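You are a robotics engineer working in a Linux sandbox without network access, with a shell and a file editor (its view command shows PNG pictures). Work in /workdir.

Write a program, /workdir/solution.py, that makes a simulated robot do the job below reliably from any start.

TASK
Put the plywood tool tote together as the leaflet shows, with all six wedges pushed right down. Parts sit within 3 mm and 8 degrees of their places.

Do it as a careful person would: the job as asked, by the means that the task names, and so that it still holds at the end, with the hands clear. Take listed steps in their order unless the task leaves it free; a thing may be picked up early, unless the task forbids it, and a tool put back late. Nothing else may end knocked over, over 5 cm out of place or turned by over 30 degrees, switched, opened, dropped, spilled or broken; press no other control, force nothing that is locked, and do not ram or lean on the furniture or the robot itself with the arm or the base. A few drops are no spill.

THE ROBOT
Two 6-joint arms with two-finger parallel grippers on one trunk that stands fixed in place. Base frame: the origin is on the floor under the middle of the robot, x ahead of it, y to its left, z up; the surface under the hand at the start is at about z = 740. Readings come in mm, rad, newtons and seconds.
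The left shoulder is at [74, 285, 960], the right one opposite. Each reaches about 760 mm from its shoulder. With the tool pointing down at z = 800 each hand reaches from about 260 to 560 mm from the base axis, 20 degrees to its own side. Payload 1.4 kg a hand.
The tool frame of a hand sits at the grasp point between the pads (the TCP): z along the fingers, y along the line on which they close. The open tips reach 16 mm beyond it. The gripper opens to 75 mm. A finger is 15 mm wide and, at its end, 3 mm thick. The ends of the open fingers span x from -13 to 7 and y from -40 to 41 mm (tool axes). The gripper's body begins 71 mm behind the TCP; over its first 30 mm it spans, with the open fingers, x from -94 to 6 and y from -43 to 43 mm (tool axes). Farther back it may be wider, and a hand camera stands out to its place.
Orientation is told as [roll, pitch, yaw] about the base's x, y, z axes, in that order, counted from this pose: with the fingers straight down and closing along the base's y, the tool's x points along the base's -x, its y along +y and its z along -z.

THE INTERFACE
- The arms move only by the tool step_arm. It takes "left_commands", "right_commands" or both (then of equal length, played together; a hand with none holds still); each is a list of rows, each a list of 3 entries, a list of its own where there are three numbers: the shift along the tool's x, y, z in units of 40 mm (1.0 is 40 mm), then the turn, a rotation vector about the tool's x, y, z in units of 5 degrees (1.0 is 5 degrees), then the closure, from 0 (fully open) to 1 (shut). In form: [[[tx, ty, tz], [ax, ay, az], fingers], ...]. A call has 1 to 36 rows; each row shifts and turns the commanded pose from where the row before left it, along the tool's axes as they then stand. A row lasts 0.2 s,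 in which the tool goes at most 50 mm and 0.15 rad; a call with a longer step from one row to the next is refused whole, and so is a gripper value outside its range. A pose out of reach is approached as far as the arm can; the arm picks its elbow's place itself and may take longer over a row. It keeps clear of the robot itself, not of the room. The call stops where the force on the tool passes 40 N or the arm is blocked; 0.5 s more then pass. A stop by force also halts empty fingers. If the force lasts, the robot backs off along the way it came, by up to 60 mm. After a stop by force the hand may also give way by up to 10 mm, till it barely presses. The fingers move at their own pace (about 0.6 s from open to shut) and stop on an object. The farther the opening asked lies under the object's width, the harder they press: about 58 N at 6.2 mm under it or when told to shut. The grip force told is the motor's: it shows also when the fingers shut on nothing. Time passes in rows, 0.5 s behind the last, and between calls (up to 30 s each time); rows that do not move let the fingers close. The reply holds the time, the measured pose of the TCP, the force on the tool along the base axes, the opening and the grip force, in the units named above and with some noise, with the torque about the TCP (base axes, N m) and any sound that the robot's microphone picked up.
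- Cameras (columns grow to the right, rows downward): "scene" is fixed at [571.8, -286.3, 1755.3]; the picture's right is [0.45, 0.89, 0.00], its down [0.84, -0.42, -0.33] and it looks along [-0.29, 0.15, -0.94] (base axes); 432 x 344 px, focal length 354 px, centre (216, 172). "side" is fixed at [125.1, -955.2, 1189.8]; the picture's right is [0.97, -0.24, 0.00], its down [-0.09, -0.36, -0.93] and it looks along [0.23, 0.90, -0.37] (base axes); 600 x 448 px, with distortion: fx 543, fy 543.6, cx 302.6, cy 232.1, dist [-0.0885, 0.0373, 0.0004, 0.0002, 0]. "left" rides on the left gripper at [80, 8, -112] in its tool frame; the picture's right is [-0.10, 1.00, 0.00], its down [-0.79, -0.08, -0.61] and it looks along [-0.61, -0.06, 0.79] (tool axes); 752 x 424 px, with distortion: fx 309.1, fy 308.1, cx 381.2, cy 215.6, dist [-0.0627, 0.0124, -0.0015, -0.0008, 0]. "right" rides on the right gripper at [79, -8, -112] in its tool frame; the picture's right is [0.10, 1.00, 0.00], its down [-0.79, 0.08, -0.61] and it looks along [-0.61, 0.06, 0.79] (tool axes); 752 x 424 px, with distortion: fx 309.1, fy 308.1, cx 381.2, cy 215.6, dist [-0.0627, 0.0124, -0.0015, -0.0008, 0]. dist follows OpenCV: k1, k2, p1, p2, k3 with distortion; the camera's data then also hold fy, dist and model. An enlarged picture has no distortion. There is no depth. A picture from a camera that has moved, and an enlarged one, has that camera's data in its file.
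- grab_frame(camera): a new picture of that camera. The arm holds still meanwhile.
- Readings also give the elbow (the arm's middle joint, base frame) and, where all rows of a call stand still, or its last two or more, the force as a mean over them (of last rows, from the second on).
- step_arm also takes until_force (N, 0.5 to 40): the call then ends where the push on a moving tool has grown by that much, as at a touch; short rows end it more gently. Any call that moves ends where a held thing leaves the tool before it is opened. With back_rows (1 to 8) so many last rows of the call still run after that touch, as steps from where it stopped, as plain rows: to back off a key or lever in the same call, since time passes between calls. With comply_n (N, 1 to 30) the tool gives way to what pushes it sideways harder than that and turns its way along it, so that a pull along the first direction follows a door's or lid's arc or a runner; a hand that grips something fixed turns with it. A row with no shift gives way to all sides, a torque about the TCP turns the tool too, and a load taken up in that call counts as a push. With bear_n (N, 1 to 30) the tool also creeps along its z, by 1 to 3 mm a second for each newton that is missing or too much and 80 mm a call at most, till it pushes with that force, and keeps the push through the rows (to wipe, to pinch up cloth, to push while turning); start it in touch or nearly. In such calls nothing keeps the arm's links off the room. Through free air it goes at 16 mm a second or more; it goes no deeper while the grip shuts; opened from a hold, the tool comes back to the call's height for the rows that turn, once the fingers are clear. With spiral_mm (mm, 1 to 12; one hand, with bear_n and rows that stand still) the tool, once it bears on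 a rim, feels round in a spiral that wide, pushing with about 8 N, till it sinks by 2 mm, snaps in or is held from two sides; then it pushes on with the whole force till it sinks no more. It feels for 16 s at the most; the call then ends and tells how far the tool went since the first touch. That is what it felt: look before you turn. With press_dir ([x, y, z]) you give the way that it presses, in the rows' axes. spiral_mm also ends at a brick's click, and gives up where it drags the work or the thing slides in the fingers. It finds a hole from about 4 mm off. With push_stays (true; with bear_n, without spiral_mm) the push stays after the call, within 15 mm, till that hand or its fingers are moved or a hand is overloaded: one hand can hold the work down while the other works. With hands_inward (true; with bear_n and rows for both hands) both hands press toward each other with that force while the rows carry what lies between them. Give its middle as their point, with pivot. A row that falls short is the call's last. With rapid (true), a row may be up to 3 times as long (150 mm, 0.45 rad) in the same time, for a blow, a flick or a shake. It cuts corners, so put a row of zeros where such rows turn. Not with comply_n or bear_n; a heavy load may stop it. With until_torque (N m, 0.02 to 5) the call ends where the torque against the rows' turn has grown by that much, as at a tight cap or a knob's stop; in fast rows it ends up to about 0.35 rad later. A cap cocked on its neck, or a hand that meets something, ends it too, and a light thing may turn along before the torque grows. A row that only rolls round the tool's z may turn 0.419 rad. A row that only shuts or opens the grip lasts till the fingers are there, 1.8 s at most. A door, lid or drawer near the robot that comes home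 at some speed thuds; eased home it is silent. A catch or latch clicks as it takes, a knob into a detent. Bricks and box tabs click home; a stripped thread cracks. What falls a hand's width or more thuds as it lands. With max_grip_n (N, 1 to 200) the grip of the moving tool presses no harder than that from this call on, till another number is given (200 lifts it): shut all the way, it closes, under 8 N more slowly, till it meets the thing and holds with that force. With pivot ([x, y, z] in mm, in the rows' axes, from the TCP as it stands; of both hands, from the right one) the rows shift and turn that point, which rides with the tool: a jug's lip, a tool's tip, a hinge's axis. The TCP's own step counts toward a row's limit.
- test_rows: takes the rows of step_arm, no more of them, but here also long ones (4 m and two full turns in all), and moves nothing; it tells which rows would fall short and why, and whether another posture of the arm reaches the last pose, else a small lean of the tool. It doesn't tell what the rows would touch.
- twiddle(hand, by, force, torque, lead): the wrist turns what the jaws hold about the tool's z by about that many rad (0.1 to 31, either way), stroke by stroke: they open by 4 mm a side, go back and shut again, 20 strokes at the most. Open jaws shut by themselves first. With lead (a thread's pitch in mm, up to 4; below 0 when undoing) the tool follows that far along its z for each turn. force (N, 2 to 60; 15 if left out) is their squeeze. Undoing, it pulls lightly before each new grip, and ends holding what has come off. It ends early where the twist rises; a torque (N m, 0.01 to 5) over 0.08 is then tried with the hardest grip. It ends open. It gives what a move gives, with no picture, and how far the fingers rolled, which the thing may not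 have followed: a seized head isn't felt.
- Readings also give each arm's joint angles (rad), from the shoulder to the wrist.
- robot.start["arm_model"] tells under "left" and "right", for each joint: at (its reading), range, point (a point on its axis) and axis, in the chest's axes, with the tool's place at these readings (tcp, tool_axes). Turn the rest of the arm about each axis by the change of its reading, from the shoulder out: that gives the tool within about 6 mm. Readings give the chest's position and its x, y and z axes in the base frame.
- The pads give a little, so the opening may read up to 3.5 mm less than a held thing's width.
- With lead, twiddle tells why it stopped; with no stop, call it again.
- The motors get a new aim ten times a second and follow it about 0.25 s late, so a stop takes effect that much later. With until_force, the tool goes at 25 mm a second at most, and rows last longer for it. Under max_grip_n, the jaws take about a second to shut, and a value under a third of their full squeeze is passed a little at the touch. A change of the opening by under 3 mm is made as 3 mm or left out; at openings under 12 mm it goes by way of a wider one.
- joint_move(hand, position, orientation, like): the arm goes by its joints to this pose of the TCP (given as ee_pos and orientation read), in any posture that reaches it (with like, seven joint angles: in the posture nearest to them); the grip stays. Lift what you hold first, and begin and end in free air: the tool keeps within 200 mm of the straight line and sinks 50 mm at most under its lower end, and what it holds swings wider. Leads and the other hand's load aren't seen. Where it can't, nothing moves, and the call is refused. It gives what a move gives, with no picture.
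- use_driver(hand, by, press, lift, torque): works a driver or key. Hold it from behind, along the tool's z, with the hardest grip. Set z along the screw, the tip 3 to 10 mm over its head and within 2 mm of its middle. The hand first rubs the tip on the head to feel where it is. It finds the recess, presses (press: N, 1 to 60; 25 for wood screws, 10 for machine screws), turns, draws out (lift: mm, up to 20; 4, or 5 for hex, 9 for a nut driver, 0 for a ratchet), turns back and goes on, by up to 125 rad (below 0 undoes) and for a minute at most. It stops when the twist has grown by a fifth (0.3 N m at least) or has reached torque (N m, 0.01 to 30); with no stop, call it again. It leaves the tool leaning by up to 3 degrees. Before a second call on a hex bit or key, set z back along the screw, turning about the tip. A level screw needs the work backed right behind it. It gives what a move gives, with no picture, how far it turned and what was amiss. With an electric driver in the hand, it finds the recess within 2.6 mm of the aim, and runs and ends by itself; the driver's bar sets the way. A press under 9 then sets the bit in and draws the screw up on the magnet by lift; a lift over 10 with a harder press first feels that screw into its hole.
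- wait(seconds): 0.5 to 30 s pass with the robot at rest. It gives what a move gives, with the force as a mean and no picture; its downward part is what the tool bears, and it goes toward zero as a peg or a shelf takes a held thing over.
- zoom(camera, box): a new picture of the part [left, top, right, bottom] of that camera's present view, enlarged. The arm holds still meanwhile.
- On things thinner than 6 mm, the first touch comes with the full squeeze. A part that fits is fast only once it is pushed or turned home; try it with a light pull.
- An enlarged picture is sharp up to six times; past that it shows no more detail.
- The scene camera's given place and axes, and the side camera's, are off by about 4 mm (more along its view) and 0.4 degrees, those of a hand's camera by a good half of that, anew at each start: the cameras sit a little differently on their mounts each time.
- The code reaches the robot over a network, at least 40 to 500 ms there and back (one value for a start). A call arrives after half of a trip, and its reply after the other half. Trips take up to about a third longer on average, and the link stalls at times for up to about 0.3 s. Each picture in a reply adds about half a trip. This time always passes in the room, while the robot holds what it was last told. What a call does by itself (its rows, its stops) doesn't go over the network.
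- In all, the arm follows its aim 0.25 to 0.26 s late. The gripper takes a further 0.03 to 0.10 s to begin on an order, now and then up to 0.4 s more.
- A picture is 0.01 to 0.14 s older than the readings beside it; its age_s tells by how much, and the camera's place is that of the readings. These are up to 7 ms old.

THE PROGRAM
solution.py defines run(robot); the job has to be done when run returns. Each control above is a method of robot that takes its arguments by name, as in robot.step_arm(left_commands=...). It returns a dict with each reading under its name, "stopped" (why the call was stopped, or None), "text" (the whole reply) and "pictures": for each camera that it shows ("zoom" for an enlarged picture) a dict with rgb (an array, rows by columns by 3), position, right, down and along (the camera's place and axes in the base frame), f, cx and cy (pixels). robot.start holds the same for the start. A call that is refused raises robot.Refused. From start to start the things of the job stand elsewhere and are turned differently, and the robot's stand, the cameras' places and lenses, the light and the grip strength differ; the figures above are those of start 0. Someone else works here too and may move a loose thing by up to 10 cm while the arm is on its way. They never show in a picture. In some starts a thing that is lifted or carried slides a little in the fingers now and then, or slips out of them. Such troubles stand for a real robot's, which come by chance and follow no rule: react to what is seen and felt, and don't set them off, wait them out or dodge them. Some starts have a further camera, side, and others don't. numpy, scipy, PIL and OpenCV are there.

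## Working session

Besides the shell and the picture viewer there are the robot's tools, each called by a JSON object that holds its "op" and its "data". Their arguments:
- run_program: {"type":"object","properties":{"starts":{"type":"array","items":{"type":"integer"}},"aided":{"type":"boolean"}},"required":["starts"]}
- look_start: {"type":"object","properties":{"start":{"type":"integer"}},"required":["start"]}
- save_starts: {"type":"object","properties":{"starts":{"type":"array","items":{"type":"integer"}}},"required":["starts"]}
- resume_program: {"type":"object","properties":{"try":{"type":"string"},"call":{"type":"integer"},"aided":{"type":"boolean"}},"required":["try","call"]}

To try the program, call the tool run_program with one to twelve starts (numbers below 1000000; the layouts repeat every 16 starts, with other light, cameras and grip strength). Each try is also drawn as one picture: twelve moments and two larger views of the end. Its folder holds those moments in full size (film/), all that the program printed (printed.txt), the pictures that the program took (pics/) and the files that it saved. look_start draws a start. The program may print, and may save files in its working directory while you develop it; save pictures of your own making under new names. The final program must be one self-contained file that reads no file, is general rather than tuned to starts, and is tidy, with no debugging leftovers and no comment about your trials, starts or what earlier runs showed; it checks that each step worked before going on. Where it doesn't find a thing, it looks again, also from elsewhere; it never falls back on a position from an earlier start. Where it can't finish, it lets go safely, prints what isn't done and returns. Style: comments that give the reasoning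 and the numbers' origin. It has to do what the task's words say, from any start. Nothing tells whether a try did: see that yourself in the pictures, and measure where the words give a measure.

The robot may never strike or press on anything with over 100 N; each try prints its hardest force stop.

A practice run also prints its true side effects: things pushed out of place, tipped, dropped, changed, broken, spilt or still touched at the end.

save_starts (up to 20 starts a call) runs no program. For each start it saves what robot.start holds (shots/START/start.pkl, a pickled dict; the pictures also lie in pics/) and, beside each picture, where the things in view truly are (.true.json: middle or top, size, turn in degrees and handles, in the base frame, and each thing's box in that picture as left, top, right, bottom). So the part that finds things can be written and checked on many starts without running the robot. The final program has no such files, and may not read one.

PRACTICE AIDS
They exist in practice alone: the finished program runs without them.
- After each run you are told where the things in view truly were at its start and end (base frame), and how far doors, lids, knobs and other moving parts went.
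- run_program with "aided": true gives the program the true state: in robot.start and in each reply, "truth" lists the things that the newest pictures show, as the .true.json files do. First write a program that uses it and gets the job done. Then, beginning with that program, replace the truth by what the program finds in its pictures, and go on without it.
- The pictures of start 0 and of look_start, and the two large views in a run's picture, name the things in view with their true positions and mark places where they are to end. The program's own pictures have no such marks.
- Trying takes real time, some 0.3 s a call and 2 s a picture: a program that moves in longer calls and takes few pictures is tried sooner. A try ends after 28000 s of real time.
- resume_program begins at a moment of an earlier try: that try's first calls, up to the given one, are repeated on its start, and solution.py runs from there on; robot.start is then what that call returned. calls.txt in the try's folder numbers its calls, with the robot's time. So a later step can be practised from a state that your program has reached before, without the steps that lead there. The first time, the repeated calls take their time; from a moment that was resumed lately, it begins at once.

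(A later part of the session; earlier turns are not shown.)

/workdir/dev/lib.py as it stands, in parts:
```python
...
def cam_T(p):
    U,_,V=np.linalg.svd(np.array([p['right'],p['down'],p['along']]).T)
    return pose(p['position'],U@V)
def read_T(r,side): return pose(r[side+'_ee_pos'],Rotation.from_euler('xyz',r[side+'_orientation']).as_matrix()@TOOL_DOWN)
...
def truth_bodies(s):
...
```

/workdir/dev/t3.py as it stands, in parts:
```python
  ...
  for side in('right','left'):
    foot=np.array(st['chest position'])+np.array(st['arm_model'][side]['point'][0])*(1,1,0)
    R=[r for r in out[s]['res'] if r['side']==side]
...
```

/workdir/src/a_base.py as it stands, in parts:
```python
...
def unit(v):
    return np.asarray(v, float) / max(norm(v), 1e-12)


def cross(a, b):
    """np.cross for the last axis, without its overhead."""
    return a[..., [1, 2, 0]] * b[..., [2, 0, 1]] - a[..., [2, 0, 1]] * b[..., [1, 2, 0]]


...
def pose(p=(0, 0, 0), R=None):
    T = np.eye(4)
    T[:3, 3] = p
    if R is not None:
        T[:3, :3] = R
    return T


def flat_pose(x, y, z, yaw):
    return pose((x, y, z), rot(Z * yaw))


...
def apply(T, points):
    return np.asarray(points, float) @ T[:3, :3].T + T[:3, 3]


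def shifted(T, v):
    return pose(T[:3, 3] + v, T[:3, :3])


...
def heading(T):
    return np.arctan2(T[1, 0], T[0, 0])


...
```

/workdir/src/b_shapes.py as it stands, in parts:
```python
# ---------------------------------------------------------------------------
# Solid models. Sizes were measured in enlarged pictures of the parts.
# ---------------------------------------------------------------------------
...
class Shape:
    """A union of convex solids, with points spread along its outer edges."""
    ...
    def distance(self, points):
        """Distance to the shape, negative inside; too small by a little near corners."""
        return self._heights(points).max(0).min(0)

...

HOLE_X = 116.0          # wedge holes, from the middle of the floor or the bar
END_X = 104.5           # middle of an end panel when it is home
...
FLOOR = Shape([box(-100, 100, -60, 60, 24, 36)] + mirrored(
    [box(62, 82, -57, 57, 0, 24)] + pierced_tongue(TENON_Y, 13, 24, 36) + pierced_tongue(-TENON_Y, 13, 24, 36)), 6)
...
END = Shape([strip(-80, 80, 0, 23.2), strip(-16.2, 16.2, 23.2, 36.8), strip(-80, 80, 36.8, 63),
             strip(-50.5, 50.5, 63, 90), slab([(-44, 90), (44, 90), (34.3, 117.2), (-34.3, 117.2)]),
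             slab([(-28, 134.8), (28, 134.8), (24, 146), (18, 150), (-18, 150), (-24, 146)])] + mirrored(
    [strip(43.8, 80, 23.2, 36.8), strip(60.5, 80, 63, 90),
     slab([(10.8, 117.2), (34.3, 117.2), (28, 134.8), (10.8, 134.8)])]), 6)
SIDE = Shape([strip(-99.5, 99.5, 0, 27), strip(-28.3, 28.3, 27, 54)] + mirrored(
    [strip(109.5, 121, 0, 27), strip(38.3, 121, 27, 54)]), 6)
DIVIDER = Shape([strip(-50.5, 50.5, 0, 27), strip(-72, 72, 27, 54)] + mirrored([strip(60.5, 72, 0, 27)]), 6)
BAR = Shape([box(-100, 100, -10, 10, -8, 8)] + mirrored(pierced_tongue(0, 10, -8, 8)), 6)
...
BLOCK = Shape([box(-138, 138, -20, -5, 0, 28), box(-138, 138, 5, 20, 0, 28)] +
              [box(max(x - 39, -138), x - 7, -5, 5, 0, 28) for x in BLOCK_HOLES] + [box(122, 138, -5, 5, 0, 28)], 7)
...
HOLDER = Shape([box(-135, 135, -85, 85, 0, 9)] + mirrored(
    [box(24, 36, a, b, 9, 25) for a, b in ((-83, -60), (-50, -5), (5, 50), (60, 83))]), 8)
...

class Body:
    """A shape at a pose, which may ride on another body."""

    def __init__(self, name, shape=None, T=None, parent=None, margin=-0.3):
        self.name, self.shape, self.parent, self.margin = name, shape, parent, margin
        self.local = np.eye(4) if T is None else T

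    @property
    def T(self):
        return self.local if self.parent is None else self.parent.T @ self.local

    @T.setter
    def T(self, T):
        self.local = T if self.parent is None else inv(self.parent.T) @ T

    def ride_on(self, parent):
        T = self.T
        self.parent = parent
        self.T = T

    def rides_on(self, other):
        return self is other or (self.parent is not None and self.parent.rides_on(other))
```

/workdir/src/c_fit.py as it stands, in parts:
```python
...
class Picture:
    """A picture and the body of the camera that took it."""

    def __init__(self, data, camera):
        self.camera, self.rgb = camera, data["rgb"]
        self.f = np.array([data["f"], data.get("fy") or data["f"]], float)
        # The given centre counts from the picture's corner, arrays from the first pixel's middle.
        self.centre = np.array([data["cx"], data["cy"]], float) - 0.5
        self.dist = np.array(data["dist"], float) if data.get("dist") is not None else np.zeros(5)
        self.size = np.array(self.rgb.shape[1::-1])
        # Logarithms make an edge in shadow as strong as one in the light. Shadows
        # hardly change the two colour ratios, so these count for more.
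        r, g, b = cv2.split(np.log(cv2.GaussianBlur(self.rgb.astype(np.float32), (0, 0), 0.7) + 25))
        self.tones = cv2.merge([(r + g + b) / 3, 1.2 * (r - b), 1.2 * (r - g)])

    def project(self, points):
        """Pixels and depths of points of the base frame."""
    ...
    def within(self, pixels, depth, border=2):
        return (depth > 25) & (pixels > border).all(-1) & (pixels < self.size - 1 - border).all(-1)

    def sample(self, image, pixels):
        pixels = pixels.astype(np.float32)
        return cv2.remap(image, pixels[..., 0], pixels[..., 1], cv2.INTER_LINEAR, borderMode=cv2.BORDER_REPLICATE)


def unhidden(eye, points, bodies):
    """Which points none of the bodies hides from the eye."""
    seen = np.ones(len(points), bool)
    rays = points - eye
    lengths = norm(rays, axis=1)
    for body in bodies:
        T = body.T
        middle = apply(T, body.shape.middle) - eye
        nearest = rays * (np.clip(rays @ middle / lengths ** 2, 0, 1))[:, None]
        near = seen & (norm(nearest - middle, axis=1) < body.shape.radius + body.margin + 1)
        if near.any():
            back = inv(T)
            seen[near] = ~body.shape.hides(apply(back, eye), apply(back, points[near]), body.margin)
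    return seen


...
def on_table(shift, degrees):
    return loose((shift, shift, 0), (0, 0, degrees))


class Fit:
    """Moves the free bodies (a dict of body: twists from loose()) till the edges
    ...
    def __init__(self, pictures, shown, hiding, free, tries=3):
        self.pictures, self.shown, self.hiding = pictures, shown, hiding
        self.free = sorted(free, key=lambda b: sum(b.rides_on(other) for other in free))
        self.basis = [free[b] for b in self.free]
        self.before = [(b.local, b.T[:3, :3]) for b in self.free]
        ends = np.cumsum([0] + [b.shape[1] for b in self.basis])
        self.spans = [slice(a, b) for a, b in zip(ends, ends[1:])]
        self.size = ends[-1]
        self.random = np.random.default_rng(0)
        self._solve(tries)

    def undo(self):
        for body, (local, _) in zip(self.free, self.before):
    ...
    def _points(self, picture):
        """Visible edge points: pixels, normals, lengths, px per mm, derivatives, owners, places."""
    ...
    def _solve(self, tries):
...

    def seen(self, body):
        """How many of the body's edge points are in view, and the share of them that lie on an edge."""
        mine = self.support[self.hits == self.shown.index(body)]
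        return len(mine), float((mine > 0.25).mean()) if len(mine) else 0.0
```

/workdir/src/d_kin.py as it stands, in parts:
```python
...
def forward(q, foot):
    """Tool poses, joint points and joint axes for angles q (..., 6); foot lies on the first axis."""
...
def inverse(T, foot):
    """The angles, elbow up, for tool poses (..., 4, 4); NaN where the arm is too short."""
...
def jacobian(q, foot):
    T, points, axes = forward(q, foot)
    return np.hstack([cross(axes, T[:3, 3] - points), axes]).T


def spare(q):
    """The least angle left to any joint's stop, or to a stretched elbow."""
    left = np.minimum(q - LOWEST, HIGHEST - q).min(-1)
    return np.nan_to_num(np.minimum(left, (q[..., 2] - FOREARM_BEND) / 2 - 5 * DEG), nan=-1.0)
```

```bash
cd /workdir; python3 - <<'E'
s=open('src/c_fit.py').read()
s=s.replace('''    """A picture and the body of the camera that took it."""

    def __init__(self, data, camera):
        self.camera, self.rgb = camera, data["rgb"]
''','''    """A picture and the body of the camera that took it; without rgb, one that is only thought of."""

    def __init__(self, data, camera):
        self.camera, self.rgb = camera, data.get("rgb")
''')
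s=s.replace('''        self.size = np.array(self.rgb.shape[1::-1])
        # Logarithms make an edge in shadow as strong as one in the light. Shadows
        # hardly change the two colour ratios, so these count for more.
        r, g, b = cv2.split(np.log(cv2.GaussianBlur(self.rgb.astype(np.float32), (0, 0), 0.7) + 25))
        self.tones = cv2.merge([(r + g + b) / 3, 1.2 * (r - b), 1.2 * (r - g)])
''','''        self.size = np.array(data["size"] if self.rgb is None else self.rgb.shape[1::-1])
        if self.rgb is not None:
            # Logarithms make an edge in shadow as strong as one in the light. Shadows
            # hardly change the two colour ratios, so these count for more.
            r, g, b = cv2.split(np.log(cv2.GaussianBlur(self.rgb.astype(np.float32), (0, 0), 0.7) + 25))
            self.tones = cv2.merge([(r + g + b) / 3, 1.2 * (r - b), 1.2 * (r - g)])
''')
s=s.replace('''    def sample(self, image, pixels):''','''    def rays(self, pixels):
        """Directions, in the base frame, of pixels (n, 2)."""
        K = np.array([[self.f[0], 0, self.centre[0]], [0, self.f[1], self.centre[1]], [0, 0, 1]])
        xy = cv2.undistortPoints(np.asarray(pixels, float).reshape(-1, 1, 2), K, self.dist)[:, 0]
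        return np.c_[xy, np.ones(len(xy))] @ self.camera.T[:3, :3].T

    def sample(self, image, pixels):''')
s=s.replace('''def unhidden(''','''def lens_of(data):
    return {**{key: data.get(key) for key in ("f", "fy", "cx", "cy", "dist")}, "size": data["rgb"].shape[1::-1]}


def unhidden(''')
s=s.replace('''        self.random = np.random.default_rng(0)
        self._solve(tries)
''','''        self.random = np.random.default_rng(0)
        if tries:
            self._solve(tries)
''')
s=s.replace('''    def seen(self, body):''','''    def foreseen(self):
        """The covariance that the pictures would give if half of the edges in view were found."""
        H = np.eye(self.size)
        for picture in self.pictures:
            scale, J = self._points(picture)[3:5]
            H += 0.5 * self.WEIGHT * (J.T / np.hypot(0.5, 0.2 * scale) ** 2) @ J
        return np.linalg.inv(H)

    def seen(self, body):''')
open('src/c_fit.py','w').write(s)
s=open('src/e_arm.py').read()
s=s.replace('''        self.lens = {k: v for k, v in start["pictures"][side].items() if k != "rgb"}
        self.camera = Body(side, None, inv(self.read_pose(start)) @ camera_pose(self.lens), self.hand)
''','''        self.camera = Body(side, None, inv(self.read_pose(start)) @ camera_pose(start["pictures"][side]), self.hand)
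''')
s=s.replace('''        push = jacobian(path[-1], self.foot)[:3].T @ force / 1000 / STIFFNESS
''','''        wrench = np.r_[force, cross(FINGERTIP * T[:3, 2], force)]
        push = jacobian(path[-1], self.foot).T @ wrench / 1000 / STIFFNESS
''')
open('src/e_arm.py','w').write(s)
s=open('src/b_shapes.py').read()
s=s.replace('''

class Body:''','''# The leaflet's board leans back toward +x from its lower edge.
LEAFLET = Shape([np.array([(x + back, y, z) for x, z in ((0, 2), (148, 271)) for y in (-210, 210) for back in (0, 3)])], 12)


class Body:''')
s=s.replace('''HOLE_X = 116.0 ''','''TABLE = 740.0
HOLE_X = 116.0 ''')
open('src/b_shapes.py','w').write(s)
E
cat > src/f_find.py <<'E'
# ---------------------------------------------------------------------------
# Finding things whose place is not known
# ---------------------------------------------------------------------------

GRID = 3.0          # mm between the places tried
TURNS = 12          # directions into which edges are sorted


def edge_maps(picture, xs, ys, z):
    """How much each grid point of the level plane z looks like an edge, for each direction of its normal."""
    points = np.stack(list(np.meshgrid(xs, ys, indexing="ij")) + [np.full((len(xs), len(ys)), z)], -1)
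    pixels, depth = picture.project(points)
    shown = picture.within(pixels, depth, 3)
    cell = GRID * picture.f[0] / np.median(depth[shown]) if shown.any() else 1.0
    flat = picture.sample(cv2.GaussianBlur(picture.tones, (0, 0), max(0.3 * cell, 0.1)), pixels)
    gx, gy = np.gradient(flat, axis=(0, 1))
    xx, xy, yy = (gx * gx).sum(2), (gx * gy).sum(2), (gy * gy).sum(2)
    maps = []
    for angle in np.arange(TURNS) * np.pi / TURNS:
        c, s = np.cos(angle), np.sin(angle)
        across = c * c * xx + 2 * c * s * xy + s * s * yy
        like = (across / (across + 0.04 ** 2) * (across / (xx + yy + 1e-9)) ** 4 * shown).astype(np.float32)
        like = cv2.dilate(like, np.ones((3, 3), np.uint8))
        # An edge counts for less where there are many, as on the leaflet.
        maps.append(np.round(100 * (like - cv2.blur(like, (13, 13)))).astype(np.int16))
    return maps


def likely_places(picture, members, area, turn=2 * np.pi, keep=3):
    """The best poses on the table, within area (x0, x1, y0, y1), for shapes at poses relative to one another."""
    bodies = [Body("", shape, T) for shape, T in members]
    rows = []
    for body in bodies:
        T, e = body.T, body.shape.edge
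        e = np.hstack([apply(T, e[:, :3])] + [e[:, k:k + 3] @ T[:3, :3].T for k in (3, 6, 9)])
        rows.append(e[(np.abs(e[:, 5]) < 0.01) & (np.maximum(e[:, 8], e[:, 11]) > 0.4)])
    rows = np.vstack(rows)
    rows = rows[unhidden(3000 * Z, rows[:, :3], bodies)]
    levels, counts = np.unique(rows[:, 2].round(), return_counts=True)
    levels = levels[counts >= 0.04 * len(rows)]
    rows = rows[np.isin(rows[:, 2].round(), levels)]
    rows = rows[np.random.default_rng(0).permutation(len(rows))[:110]]
    rim = int(norm(rows[:, :2], axis=1).max() / GRID) + 2
    xs, ys = (np.arange(a - rim * GRID, b + rim * GRID, GRID) for a, b in (area[:2], area[2:]))
    maps = {z: edge_maps(picture, xs, ys, TABLE + z) for z in levels}
    nx, ny = len(xs) - 2 * rim, len(ys) - 2 * rim
    best, best_yaw = np.full((nx, ny), -10 ** 4, np.int16), np.zeros((nx, ny))
    for yaw in np.arange(0, turn, 2 * GRID / (rim * GRID)):
        R = rot(Z * yaw)
        cells = np.round(rows[:, :3] @ R[:2].T / GRID).astype(int) + rim
        bins = np.round((np.arctan2(rows[:, 4], rows[:, 3]) + yaw + np.pi / 2) / np.pi * TURNS).astype(int) % TURNS
        total = np.zeros((nx, ny), np.int16)
        for (i, j), k, z in zip(cells, bins, rows[:, 2].round()):
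            total += maps[z][k][i:i + nx, j:j + ny]
        best_yaw[total > best] = yaw
        best = np.maximum(best, total)
    places = []
    for _ in range(keep):
        i, j = np.unravel_index(best.argmax(), best.shape)
        places.append(flat_pose(xs[i + rim], ys[j + rim], TABLE, best_yaw[i, j]))
        best[max(i - 3, 0):i + 4, max(j - 3, 0):j + 4] = -10 ** 4
    return places


E
cat > src/g_bench.py <<'E'
# ---------------------------------------------------------------------------
# The bench: what is known to be on it, looking at it, and moving over it
# ---------------------------------------------------------------------------

def clearance(centres, radii, bodies, most=30.0):
    """The room, up to most, between each ball (poses, balls) and the table or any of the bodies."""
    points, radii = centres.reshape(-1, 3), np.tile(radii, len(centres))
    room = np.minimum(points[:, 2] - TABLE - radii, most)
    low, high = points.min(0) - most - radii.max(), points.max(0) + most + radii.max()
    for body in bodies:
        T, shape = body.T, body.shape
        middle = apply(T, shape.middle)
        if norm(middle - np.clip(middle, low, high)) < shape.radius:
            local = apply(inv(T), points)
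            near = np.maximum(shape.low - local, local - shape.high).max(1) - radii < most
            if near.any():
                room[near] = np.minimum(room[near], shape.distance(local[near]) - radii[near])
    return room.reshape(centres.shape[:2])


def travel_time(a, b):
    """A rough measure, in rad, of the way between angles."""
    return (np.abs(a - b) * (1.5, 1.5, 1.2, 1, 1, 1)).max(-1)


class Bench:
    def __init__(self, robot):
        start = robot.start
        self.robot = robot
        self.arms = left, right = Arm(robot, "left"), Arm(robot, "right")
        left.other, right.other = right, left
        self.scene = Body("scene", None, camera_pose(start["pictures"]["scene"]))
        self.lenses = {name: lens_of(start["pictures"][name]) for name in ("scene", "left", "right")}
        self.trunk = Body("trunk", TRUNK, pose(start["chest position"]), margin=5)
        self.things = []
        self.random = np.random.default_rng(0)

    # Looking

    def hiders(self):
        return self.things + [self.trunk] + self.arms[0].bodies + self.arms[1].bodies

    def zoom_box(self, camera, points, margin):
        """The part of the camera's picture that holds the points with margin mm around them."""
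        whole = Picture(self.lenses[camera.name], camera)
        pixels, depth = whole.project(np.atleast_2d(points))
        low, high = pixels.min(0), pixels.max(0)
        share = ((high - low + 2 * margin * whole.f / max(depth.min(), 50)) / whole.size).max()
        half = np.clip(share, 1 / 6, 1) * whole.size / 2        # a picture is sharp up to six times
        middle = np.clip((low + high) / 2, half, whole.size - half)
        return np.r_[middle - half, middle + half].round()

    def picture(self, camera, points=None, margin=30):
        if points is None:
            return Picture(self.robot.grab_frame(camera=camera.name)["pictures"][camera.name], camera)
        box = self.zoom_box(camera, points, margin).astype(int).tolist()
        return Picture(self.robot.zoom(camera=camera.name, box=box)["pictures"]["zoom"], camera)

    def imagined(self, camera, points=None, margin=30):
        lens = self.lenses[camera.name]
        if points is not None:
            box = self.zoom_box(camera, points, margin)
            times = lens["size"][0] / (box[2] - box[0])
            lens = {"f": lens["f"] * times, "cx": (lens["cx"] - box[0]) * times, "cy": (lens["cy"] - box[1]) * times,
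                    "size": lens["size"]}
        return Picture(lens, camera)

    def in_view(self, pictures):
        return [thing for thing in self.things if thing.shape is not LEAFLET and any(
            p.within(*p.project(apply(thing.T, thing.shape.outline))).sum() > 3 for p in pictures)]

    def fit(self, pictures, free=None, tries=2):
        """Fits the hands, the things on the table and the free bodies to the pictures. The
        things on the table are a little loose even where nothing has moved them."""
        shown = self.in_view(pictures)
        if not shown:
            raise Trouble("nothing known is in view")
        roots = [t for t in self.things if t.parent is None and any(s.rides_on(t) for s in shown)]
        arms = [a for a in self.arms if any(p.camera is a.camera for p in pictures) or a.held in shown]
        bases = {**{t: on_table(0.4, 0.25) for t in roots}, **{a.hand: a.looseness() for a in arms}, **(free or {})}
        fit = Fit(pictures, shown, self.hiders(), bases, tries)
        for arm in arms:
            span = fit.spans[fit.free.index(arm.hand)]
            arm.learn(bases[arm.hand], fit.z[span], fit.spread[span, span])
        return fit

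    # Moving

    def obstacles(self, arm, but=(), other=True):
        bodies = [t for t in self.things if t is not arm.held and t not in but] + [self.trunk]
        return bodies + arm.other.bodies if other else [b for b in bodies if b is not arm.other.held]

    def room(self, arm, q, bodies, opening=None):
        """The least room round the arm and what it holds, at each of the angles q."""
        centres, radii = arm.balls(q, arm.opening if opening is None else opening)
        return clearance(centres, radii, bodies).min(1)

    def raised(self, arm, q, height):
        """Angles that have the hand so much higher, drawn in as far as that needs."""
        T = forward(q, arm.foot)[0]
        inward = unit((arm.foot - T[:3, 3]) * (1, 1, 0))
        tried = inverse(np.array([shifted(T, height * Z + back * inward) for back in range(0, 200, 20)]), arm.foot)
        good = spare(tried) > min(spare(q), 5 * DEG) - DEG
        return tried[good.argmax()] if good.any() else q

    def route(self, arm, goal, bodies):
        """Corners of a way by the joints that keeps 20 mm clear, or gains room from where it begins
        and ends. The straight way is tried first, then ever higher ones, then detours."""
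        def is_clear(corners):
            path = np.vstack([arm.q] + [np.linspace(a, b, int(travel_time(a, b) / (2.5 * DEG)) + 2)[1:]
                                        for a, b in zip([arm.q] + corners, corners)])
            gone = np.r_[0, np.cumsum(travel_time(path[1:], path[:-1]))]
            room = self.room(arm, path, bodies)
            return (room >= np.minimum(np.minimum(room[0] + 60 * gone, room[-1] + 60 * (gone[-1] - gone)), 20) - 1).all()

        if is_clear([goal]):
            return [goal]
        ways = [[self.raised(arm, arm.q, a), self.raised(arm, goal, b)]
                for a, b in itertools.product((0, 50, 110, 190), repeat=2)][1:]
        detours = [[a, np.clip((a + b) / 2 + self.random.normal(0, (0.35, 0.4, 0.3, 0.4, 0.4, 0.5)),
                               LOWEST + 0.1, HIGHEST - 0.1), b] for a, b in ways for _ in range(12)]
        for options in (ways, [d for d in detours if spare(d[1]) > 0]):
            for corners in sorted(options, key=lambda c: travel_time(np.array([arm.q] + c), np.array(c + [goal])).sum()):
                if is_clear(corners + [goal]):
                    return corners + [goal]
        return None

    def travel(self, arm, goal):
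        """Takes the arm to the angles, after sending the other away if that is in the way."""
        bodies = self.obstacles(arm)
        corners = self.room(arm, goal, arm.other.bodies)[0] > 20 and self.route(arm, goal, bodies)
        if not corners and not arm.other.busy:
            self.park(arm.other)
            corners = self.route(arm, goal, bodies)
        if not corners:
            raise Trouble(f"the {arm.side} arm has no free way")
        stopped = arm.follow(corners)
        if stopped:
            raise Trouble(stopped)

    def park(self, arm, swing=15):
        """Draws the arm in with the fingers down, 280 mm over the table, swung so far to its own side."""
        goal = np.array([arm.sign * swing, -20, 105, 85, 0, 0]) * DEG
        if travel_time(arm.q, goal) > 4 * DEG:
            corners = self.route(arm, goal, self.obstacles(arm))
            if not corners:
                raise Trouble(f"the {arm.side} arm has no free way")
            arm.follow(corners)

    def viewpoints(self, arm, point, near, far, lowest):
        """Angles at which the hand's camera has the point in the free part of its picture."""
        count = 6000
        low, high = (-np.pi, lowest * DEG, -np.pi, -20 * DEG, -22 * DEG), (np.pi, np.pi / 2, np.pi, 0, 22 * DEG)
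        azimuth, height, spin, tip, pan = self.random.uniform(low, high, (count, 5)).T
        toward = Rotation.from_euler("ZYZ", np.c_[azimuth, np.pi / 2 + height, spin])
        T = np.tile(np.eye(4), (count, 1, 1))
        T[:, :3, :3] = (toward * Rotation.from_euler("XY", np.c_[tip, pan])).as_matrix()
        T[:, :3, 3] = point - toward.apply(Z) * self.random.uniform(near, far, (count, 1))
        q = arm.rough_angles(T @ inv(arm.camera.local))
        return q[spare(q) > 10 * DEG]

    def best_of(self, arm, options, is_free, cost, count=30):
        """Of the first options that are free, taken by their nearness, the one whose cost
        is least while the arm is imagined there."""
        way = travel_time(options, arm.q)
        order = np.argsort(way + self.random.uniform(0, 1.5, len(way)))
        best, rated = (np.inf, None), 0
        for chunk in np.array_split(order[:1200], 40):
            for k in chunk[is_free(options[chunk])] if len(chunk) and rated < count else []:
                arm.show(options[k])
                best = min(best, (cost() + 0.15 * way[k], k), key=lambda b: b[0])
                rated += 1
        arm.show(arm.q, arm.aim - arm.q)
        return None if best[1] is None else options[best[1]]

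    def go_and_see(self, arm, points, near, far, lowest=45):
        """Brings the hand's camera to where it sees most of the points."""
        def missed():
            view = self.imagined(arm.camera)
            seen = view.within(*view.project(points), 15) & unhidden(arm.camera.T[:3, 3], points, self.hiders())
            return 4 * (1 - seen.mean())

        if arm.opening < 75 and not arm.held:
            arm.set_opening(75)
        bodies = self.obstacles(arm, other=arm.other.busy)
        q = self.best_of(arm, self.viewpoints(arm, points.mean(0), near, far, lowest),
                         lambda qs: self.room(arm, qs, bodies) > 25, missed, 60)
        if q is None:
            raise Trouble(f"the {arm.side} camera can't get a view")
        self.travel(arm, q)
        return self.picture(arm.camera)


E
sed -i 's/        self.opening, self.held = 75.0, None/        self.opening, self.held = 75.0, None\n        self.busy = False           # holding something down, or about to set a part in/' src/e_arm.py
cd dev; python3 - <<'E'
from lib import *
print(forward(np.array([-15,-20,105,85,0,0])*DEG,np.array([60,-300,960.])) [0])
print(forward(np.array([-105,-20,105,85,0,0])*DEG,np.array([60,-300,960.]))[:2])
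for s in (0,1):
    D=pickle.load(open(f'/workdir/runs/008_start{s}/log.pkl','rb'))
    M=np.array([(inv(read_T(r,'right'))@cam_T(p))[:3,3] for a,r,p in D['wave']]);print(M.mean(0),M.std(0),(inv(read_T(D['start'],'right'))@cam_T(D['start']['pictures']['right']))[:3,3])
for s in (0,4,7):
    D=pickle.load(open(f'/workdir/runs/006_start{s}/log.pkl','rb'));B=truth_bodies(s)
    cam=Body('c',None,cam_T(D['scene'][0]));pic=Picture(D['scene'][0],cam)
    for name,mem,turn in (('floor',[(FLOOR,np.eye(4))],np.pi),('block',[(BLOCK,np.eye(4))],np.pi),('bar',[(BAR,pose(27*Z))],np.pi),('leaf',[(LEAFLET,np.eye(4))],2*np.pi),('holder',[(HOLDER,np.eye(4)),(END,pose((0,55,9))),(SIDE,pose((0,0,9))),(DIVIDER,pose((0,-55,9)))],2*np.pi)):
        t=time.time();P=likely_places(pic,mem,(150,850,-650,650),turn);print(s,name,[np.r_[p[:2,3],heading(p)/DEG].round().tolist() for p in P],round(time.time()-t,1))
E
```

```text
[[  -0.95    0.26    0.17  221.25]
 [   0.25    0.97   -0.04 -343.21]
 [  -0.17    0.     -0.98 1044.91]
 [   0.      0.      0.      1.  ]]
(array([[   0.25,    0.97,   -0.04,   16.79],
       [   0.95,   -0.26,   -0.17, -461.25],
       [  -0.17,    0.  ,   -0.98, 1044.91],
       [   0.  ,    0.  ,    0.  ,    1.  ]]), array([[  60.  , -300.  ,  960.  ],
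       [  54.82, -319.32,  960.  ],
       [  78.19, -232.1 , 1208.08],
       [  16.38, -462.8 , 1289.2 ],
       [  13.05, -475.21, 1216.33],
       [  13.05, -475.21, 1216.33]]))
[  78.64   -7.96 -112.21] [0.19 0.25 0.27] [  78.51   -7.48 -112.61]
[  79.92   -8.23 -112.49] [0.17 0.21 0.19] [  80.26   -8.3  -112.28]
0 floor [[372.0, -173.0, 94.0], [384.0, -173.0, 101.0], [312.0, -176.0, 94.0]] 0.2
0 block [[219.0, -122.0, 91.0], [222.0, -77.0, 88.0], [222.0, -170.0, 88.0]] 0.1
0 bar [[495.0, -152.0, 81.0], [744.0, -32.0, 91.0], [390.0, -461.0, 172.0]] 0.2
0 leaf [[189.0, -104.0, 179.0], [189.0, -44.0, 179.0], [189.0, -92.0, 179.0]] 0.4
0 holder [[387.0, -458.0, 170.0], [354.0, 199.0, -14.0], [339.0, -449.0, 170.0]] 0.4
4 floor [[543.0, 40.0, 96.0], [558.0, 40.0, 87.0], [531.0, 37.0, 101.0]] 0.2
4 block [[411.0, 4.0, 91.0], [411.0, 52.0, 91.0], [411.0, -41.0, 91.0]] 0.1
4 bar [[681.0, -11.0, 93.0], [549.0, -359.0, 12.0], [684.0, -23.0, 93.0]] 0.2
4 leaf [[333.0, 73.0, 179.0], [333.0, -56.0, 179.0], [336.0, 61.0, 179.0]] 0.4
4 holder [[552.0, -356.0, -169.0], [531.0, 322.0, 0.0], [564.0, -353.0, -165.0]] 0.4
7 floor [[507.0, 52.0, 94.0], [495.0, 52.0, 101.0], [507.0, 64.0, 91.0]] 0.2
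7 block [[378.0, 31.0, 98.0], [372.0, 76.0, 98.0], [384.0, -17.0, 98.0]] 0.1
7 bar [[657.0, 19.0, 93.0], [189.0, -488.0, 179.0], [657.0, 31.0, 93.0]] 0.2
7 leaf [[420.0, 340.0, -180.0], [486.0, -332.0, -90.0], [423.0, -272.0, -180.0]] 0.4
7 holder [[495.0, 379.0, 13.0], [501.0, -305.0, -158.0], [483.0, 376.0, 17.0]] 0.4
```

```bash
cd /workdir; ls -la src dev; wc -l src/*.py
```

```text
dev:
total 60
drwxr-xr-x 3 agent agent 4096 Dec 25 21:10 .
drwxr-xr-x 9 agent agent 4096 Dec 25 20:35 ..
drwxr-xr-x 2 agent agent 4096 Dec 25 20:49 __pycache__
-rw-r--r-- 1 agent agent 2330 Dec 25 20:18 basic.py
-rw-r--r-- 1 agent agent 1422 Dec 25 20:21 kin.py
-rw-r--r-- 1 agent agent 2441 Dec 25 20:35 lib.py
-rw-r--r-- 1 agent agent 1062 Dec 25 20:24 ortho.py
-rw-r--r-- 1 agent agent  948 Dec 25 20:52 plot.py
-rw-r--r-- 1 agent agent  970 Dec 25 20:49 raw.py
-rw-r--r-- 1 agent agent  676 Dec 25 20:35 t1.py
-rw-r--r-- 1 agent agent 1642 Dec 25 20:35 t2.py
-rw-r--r-- 1 agent agent 2128 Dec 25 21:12 t3.py
-rw-r--r-- 1 agent agent 1298 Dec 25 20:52 t4.py
-rw-r--r-- 1 agent agent  525 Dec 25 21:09 t5.py
-rw-r--r-- 1 agent agent 2305 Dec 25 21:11 t6.py

src:
total 72
drwxr-xr-x 2 agent agent  4096 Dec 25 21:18 .
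drwxr-xr-x 9 agent agent  4096 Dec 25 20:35 ..
-rw-r--r-- 1 agent agent  1903 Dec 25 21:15 a_base.py
-rw-r--r-- 1 agent agent  7414 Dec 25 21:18 b_shapes.py
-rw-r--r-- 1 agent agent 12776 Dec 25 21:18 c_fit.py
-rw-r--r-- 1 agent agent  3352 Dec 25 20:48 d_kin.py
-rw-r--r-- 1 agent agent 14718 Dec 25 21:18 e_arm.py
-rw-r--r-- 1 agent agent  3419 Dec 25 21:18 f_find.py
-rw-r--r-- 1 agent agent 10252 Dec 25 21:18 g_bench.py
   82 src/a_base.py
  156 src/b_shapes.py
  239 src/c_fit.py
   65 src/d_kin.py
  278 src/e_arm.py
   64 src/f_find.py
  193 src/g_bench.py
 1077 total
```

```bash
cd /workdir; cat src/a_base.py src/b_shapes.py
```

```text
import itertools

import cv2
import numpy as np
from scipy.spatial import ConvexHull
from scipy.spatial.transform import Rotation

# ---------------------------------------------------------------------------
# Poses (4 x 4 matrices; mm and rad unless a name says degrees)
# ---------------------------------------------------------------------------

X, Y, Z = np.eye(3)
DEG = np.pi / 180
TOOL_DOWN = np.diag([-1.0, 1.0, -1.0])      # tool axes at orientation [0, 0, 0]
norm = np.linalg.norm


class Trouble(Exception):
    """A step has not worked."""


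def unit(v):
    return np.asarray(v, float) / max(norm(v), 1e-12)


def cross(a, b):
    """np.cross for the last axis, without its overhead."""
    return a[..., [1, 2, 0]] * b[..., [2, 0, 1]] - a[..., [2, 0, 1]] * b[..., [1, 2, 0]]


def rot(vector):
    return cv2.Rodrigues(np.asarray(vector, float))[0]


def rotvec(R):
    return Rotation.from_matrix(R[:3, :3]).as_rotvec()


def pose(p=(0, 0, 0), R=None):
    T = np.eye(4)
    T[:3, 3] = p
    if R is not None:
        T[:3, :3] = R
    return T


def flat_pose(x, y, z, yaw):
    return pose((x, y, z), rot(Z * yaw))


def inv(T):
    return pose(-T[:3, :3].T @ T[:3, 3], T[:3, :3].T)


def apply(T, points):
    return np.asarray(points, float) @ T[:3, :3].T + T[:3, 3]


def shifted(T, v):
    return pose(T[:3, 3] + v, T[:3, :3])


def twisted(T, twist, pivot=None):
    """T shifted by twist[:3] and turned by twist[3:] about pivot (base axes)."""
    pivot = T[:3, 3] if pivot is None else pivot
    R = rot(twist[3:])
    return pose(R @ (T[:3, 3] - pivot) + pivot + twist[:3], R @ T[:3, :3])


def difference(A, B):
    """The twist that takes pose B to pose A."""
    return np.r_[A[:3, 3] - B[:3, 3], rotvec(A[:3, :3] @ B[:3, :3].T)]


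def heading(T):
    return np.arctan2(T[1, 0], T[0, 0])


def angle_between(a, b):
    return np.arccos(np.clip(unit(a) @ unit(b), -1, 1))


# ---------------------------------------------------------------------------
# Solid models. Sizes were measured in enlarged pictures of the parts.
# ---------------------------------------------------------------------------

def box(x0, x1, y0, y1, z0, z1):
    return np.array(list(itertools.product((x0, x1), (y0, y1), (z0, z1))), float)


def slab(outline, thickness=9.0):
    """A convex outline in x and z, cut from the 9 mm ply."""
    return np.array([(x, s * thickness / 2, z) for x, z in outline for s in (-1, 1)], float)


def strip(x0, x1, z0, z1):
    return box(x0, x1, -4.5, 4.5, z0, z1)


def mirrored(solids):
    """The solids and their mirror images across x = 0."""
    return solids + [s * (-1, 1, 1) for s in solids]


class Shape:
    """A union of convex solids, with points spread along its outer edges."""

    def __init__(self, solids, step=None):
        self.solids = solids
        faces = [self._planes(s) for s in solids]
        most = max(len(f) for f in faces)
        self.planes = np.array([np.vstack([f] + [f[:1]] * (most - len(f))) for f in faces])
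        self.corners = np.vstack(solids)
        self.low, self.high = self.corners.min(0), self.corners.max(0)
        self.middle = (self.low + self.high) / 2
        self.radius = norm(self.corners - self.middle, axis=1).max()
        self.edge = np.zeros((0, 13))
        if step:
            self.edge = np.vstack([self._edge_points(s, f, step) for s, f in zip(solids, faces)])
        self.outline = self.edge[np.unique((self.edge[:, :3] / 9).round(), axis=0, return_index=True)[1], :3]

    @staticmethod
    def _planes(solid):
        planes = ConvexHull(solid).equations
        return planes[np.unique(planes.round(4) + 0.0, axis=0, return_index=True)[1]]

    def _edge_points(self, solid, planes, step):
        """Rows of point, direction, the two faces' normals and length. Seams,
        where a face is covered by a neighbouring solid, are left out."""
        on = np.abs(solid @ planes[:, :3].T + planes[:, 3]) < 1e-3
        rows = [np.zeros((0, 13))]
        for i, j in itertools.combinations(range(len(planes)), 2):
            ends = solid[on[:, i] & on[:, j]]
            if len(ends) < 2:
                continue
            n1, n2 = planes[i, :3], planes[j, :3]
            along = unit(cross(n1, n2))
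            a, b = ends[(ends @ along).argmin()], ends[(ends @ along).argmax()]
            if norm(b - a) < 3:
                continue
            count = max(1, round(norm(b - a) / step))
            points = a + np.outer((np.arange(count) + 0.5) / count, b - a)
            bare = np.ones(count, bool)
            for n, other in ((n1, n2), (n2, n1)):
                bare &= self.distance(points + 0.1 * n - 0.3 * unit(other - n * (n @ other))) > 0
            rest = np.r_[along, n1, n2, norm(b - a) / count]
            rows.append(np.hstack([points[bare], np.tile(rest, (bare.sum(), 1))]))
        return np.vstack(rows)

    def _heights(self, points):
        """Height of each point over each face: faces, solids, points."""
        planes = self.planes.transpose(1, 0, 2)
        return planes[..., :3] @ points.T + planes[..., 3:]

    def distance(self, points):
        """Distance to the shape, negative inside; too small by a little near corners."""
        return self._heights(points).max(0).min(0)

    def hides(self, eye, points, margin):
        """Which points the shape, grown by margin, hides from the eye."""
        a = self._heights(eye[None]) - margin
        b = self._heights(points) - margin
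        crossing = a / np.where(np.abs(a - b) < 1e-9, 1e-9, a - b)
        enter = np.where(a > 0, np.where(b > 0, 2.0, crossing), 0.0).max(0)
        leave = np.where((a <= 0) & (b > 0), crossing, 1.0).min(0)
        return (enter < leave).any(0)


def pierced_tongue(y, half_width, z0, z1):
    """The last 38 mm of a tenon or of the bar: a 12.6 x 9 mm wedge hole and a
    tip with a 2 mm lead."""
    y0, y1 = y - half_width, y + half_width
    tip = np.vstack([box(122.3, 135, y0, y1, z0, z1), box(138, 138, y0 + 2, y1 - 2, z0 + 2, z1 - 2)])
    return [box(100, 109.7, y0, y1, z0, z1), box(109.7, 122.3, y0, y - 4.5, z0, z1),
            box(109.7, 122.3, y + 4.5, y1, z0, z1), tip]


TABLE = 740.0
HOLE_X = 116.0          # wedge holes, from the middle of the floor or the bar
END_X = 104.5           # middle of an end panel when it is home
TENON_Y = 30.0
SIDE_Y = 55.5
DIVIDER_X = 33.3
DECK_Z = 36.0           # top of the floor and its tenons over the table
WINDOW_Z = 126.0        # middle of the ends' windows
SHANK, HEAD = 21.0, 26.0

# The floor's frame lies on the table under its middle, x along it.
FLOOR = Shape([box(-100, 100, -60, 60, 24, 36)] + mirrored(
    [box(62, 82, -57, 57, 0, 24)] + pierced_tongue(TENON_Y, 13, 24, 36) + pierced_tongue(-TENON_Y, 13, 24, 36)), 6)
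# A panel's frame lies at the middle of its lower edge, x along that edge.
END = Shape([strip(-80, 80, 0, 23.2), strip(-16.2, 16.2, 23.2, 36.8), strip(-80, 80, 36.8, 63),
             strip(-50.5, 50.5, 63, 90), slab([(-44, 90), (44, 90), (34.3, 117.2), (-34.3, 117.2)]),
             slab([(-28, 134.8), (28, 134.8), (24, 146), (18, 150), (-18, 150), (-24, 146)])] + mirrored(
    [strip(43.8, 80, 23.2, 36.8), strip(60.5, 80, 63, 90),
     slab([(10.8, 117.2), (34.3, 117.2), (28, 134.8), (10.8, 134.8)])]), 6)
SIDE = Shape([strip(-99.5, 99.5, 0, 27), strip(-28.3, 28.3, 27, 54)] + mirrored(
    [strip(109.5, 121, 0, 27), strip(38.3, 121, 27, 54)]), 6)
DIVIDER = Shape([strip(-50.5, 50.5, 0, 27), strip(-72, 72, 27, 54)] + mirrored([strip(60.5, 72, 0, 27)]), 6)
BAR = Shape([box(-100, 100, -10, 10, -8, 8)] + mirrored(pierced_tongue(0, 10, -8, 8)), 6)
# A wedge's frame lies under its head, x across the head's 12 mm.
WEDGE = Shape([box(-6, 6, -8, 8, 0, HEAD), box(-6, 6, -4.2, 4.2, -8.5, 0),
               np.vstack([box(-6, 6, -4.2, 4.2, -8.5, -8.5), box(-4, 4, -3, 3, -SHANK, -SHANK)])], 3)
BLOCK_HOLES = 46.0 * np.arange(6) - 115
BLOCK = Shape([box(-138, 138, -20, -5, 0, 28), box(-138, 138, 5, 20, 0, 28)] +
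              [box(max(x - 39, -138), x - 7, -5, 5, 0, 28) for x in BLOCK_HOLES] + [box(122, 138, -5, 5, 0, 28)], 7)
# A holder's x runs along its panels, which stand 55 mm apart on its 9 mm base.
HOLDER = Shape([box(-135, 135, -85, 85, 0, 9)] + mirrored(
    [box(24, 36, a, b, 9, 25) for a, b in ((-83, -60), (-50, -5), (5, 50), (60, 83))]), 8)
REST = Shape([box(-90, 90, -20, 20, 0, 9)] + mirrored([box(64, 76, -20, 20, 9, 19)]), 8)
# The leaflet's board leans back toward +x from its lower edge.
LEAFLET = Shape([np.array([(x + back, y, z) for x, z in ((0, 2), (148, 271)) for y in (-210, 210) for back in (0, 3)])], 12)


class Body:
    """A shape at a pose, which may ride on another body."""

    def __init__(self, name, shape=None, T=None, parent=None, margin=-0.3):
        self.name, self.shape, self.parent, self.margin = name, shape, parent, margin
        self.local = np.eye(4) if T is None else T

    @property
    def T(self):
        return self.local if self.parent is None else self.parent.T @ self.local

    @T.setter
    def T(self, T):
        self.local = T if self.parent is None else inv(self.parent.T) @ T

    def ride_on(self, parent):
        T = self.T
        self.parent = parent
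        self.T = T

    def rides_on(self, other):
        return self is other or (self.parent is not None and self.parent.rides_on(other))
```

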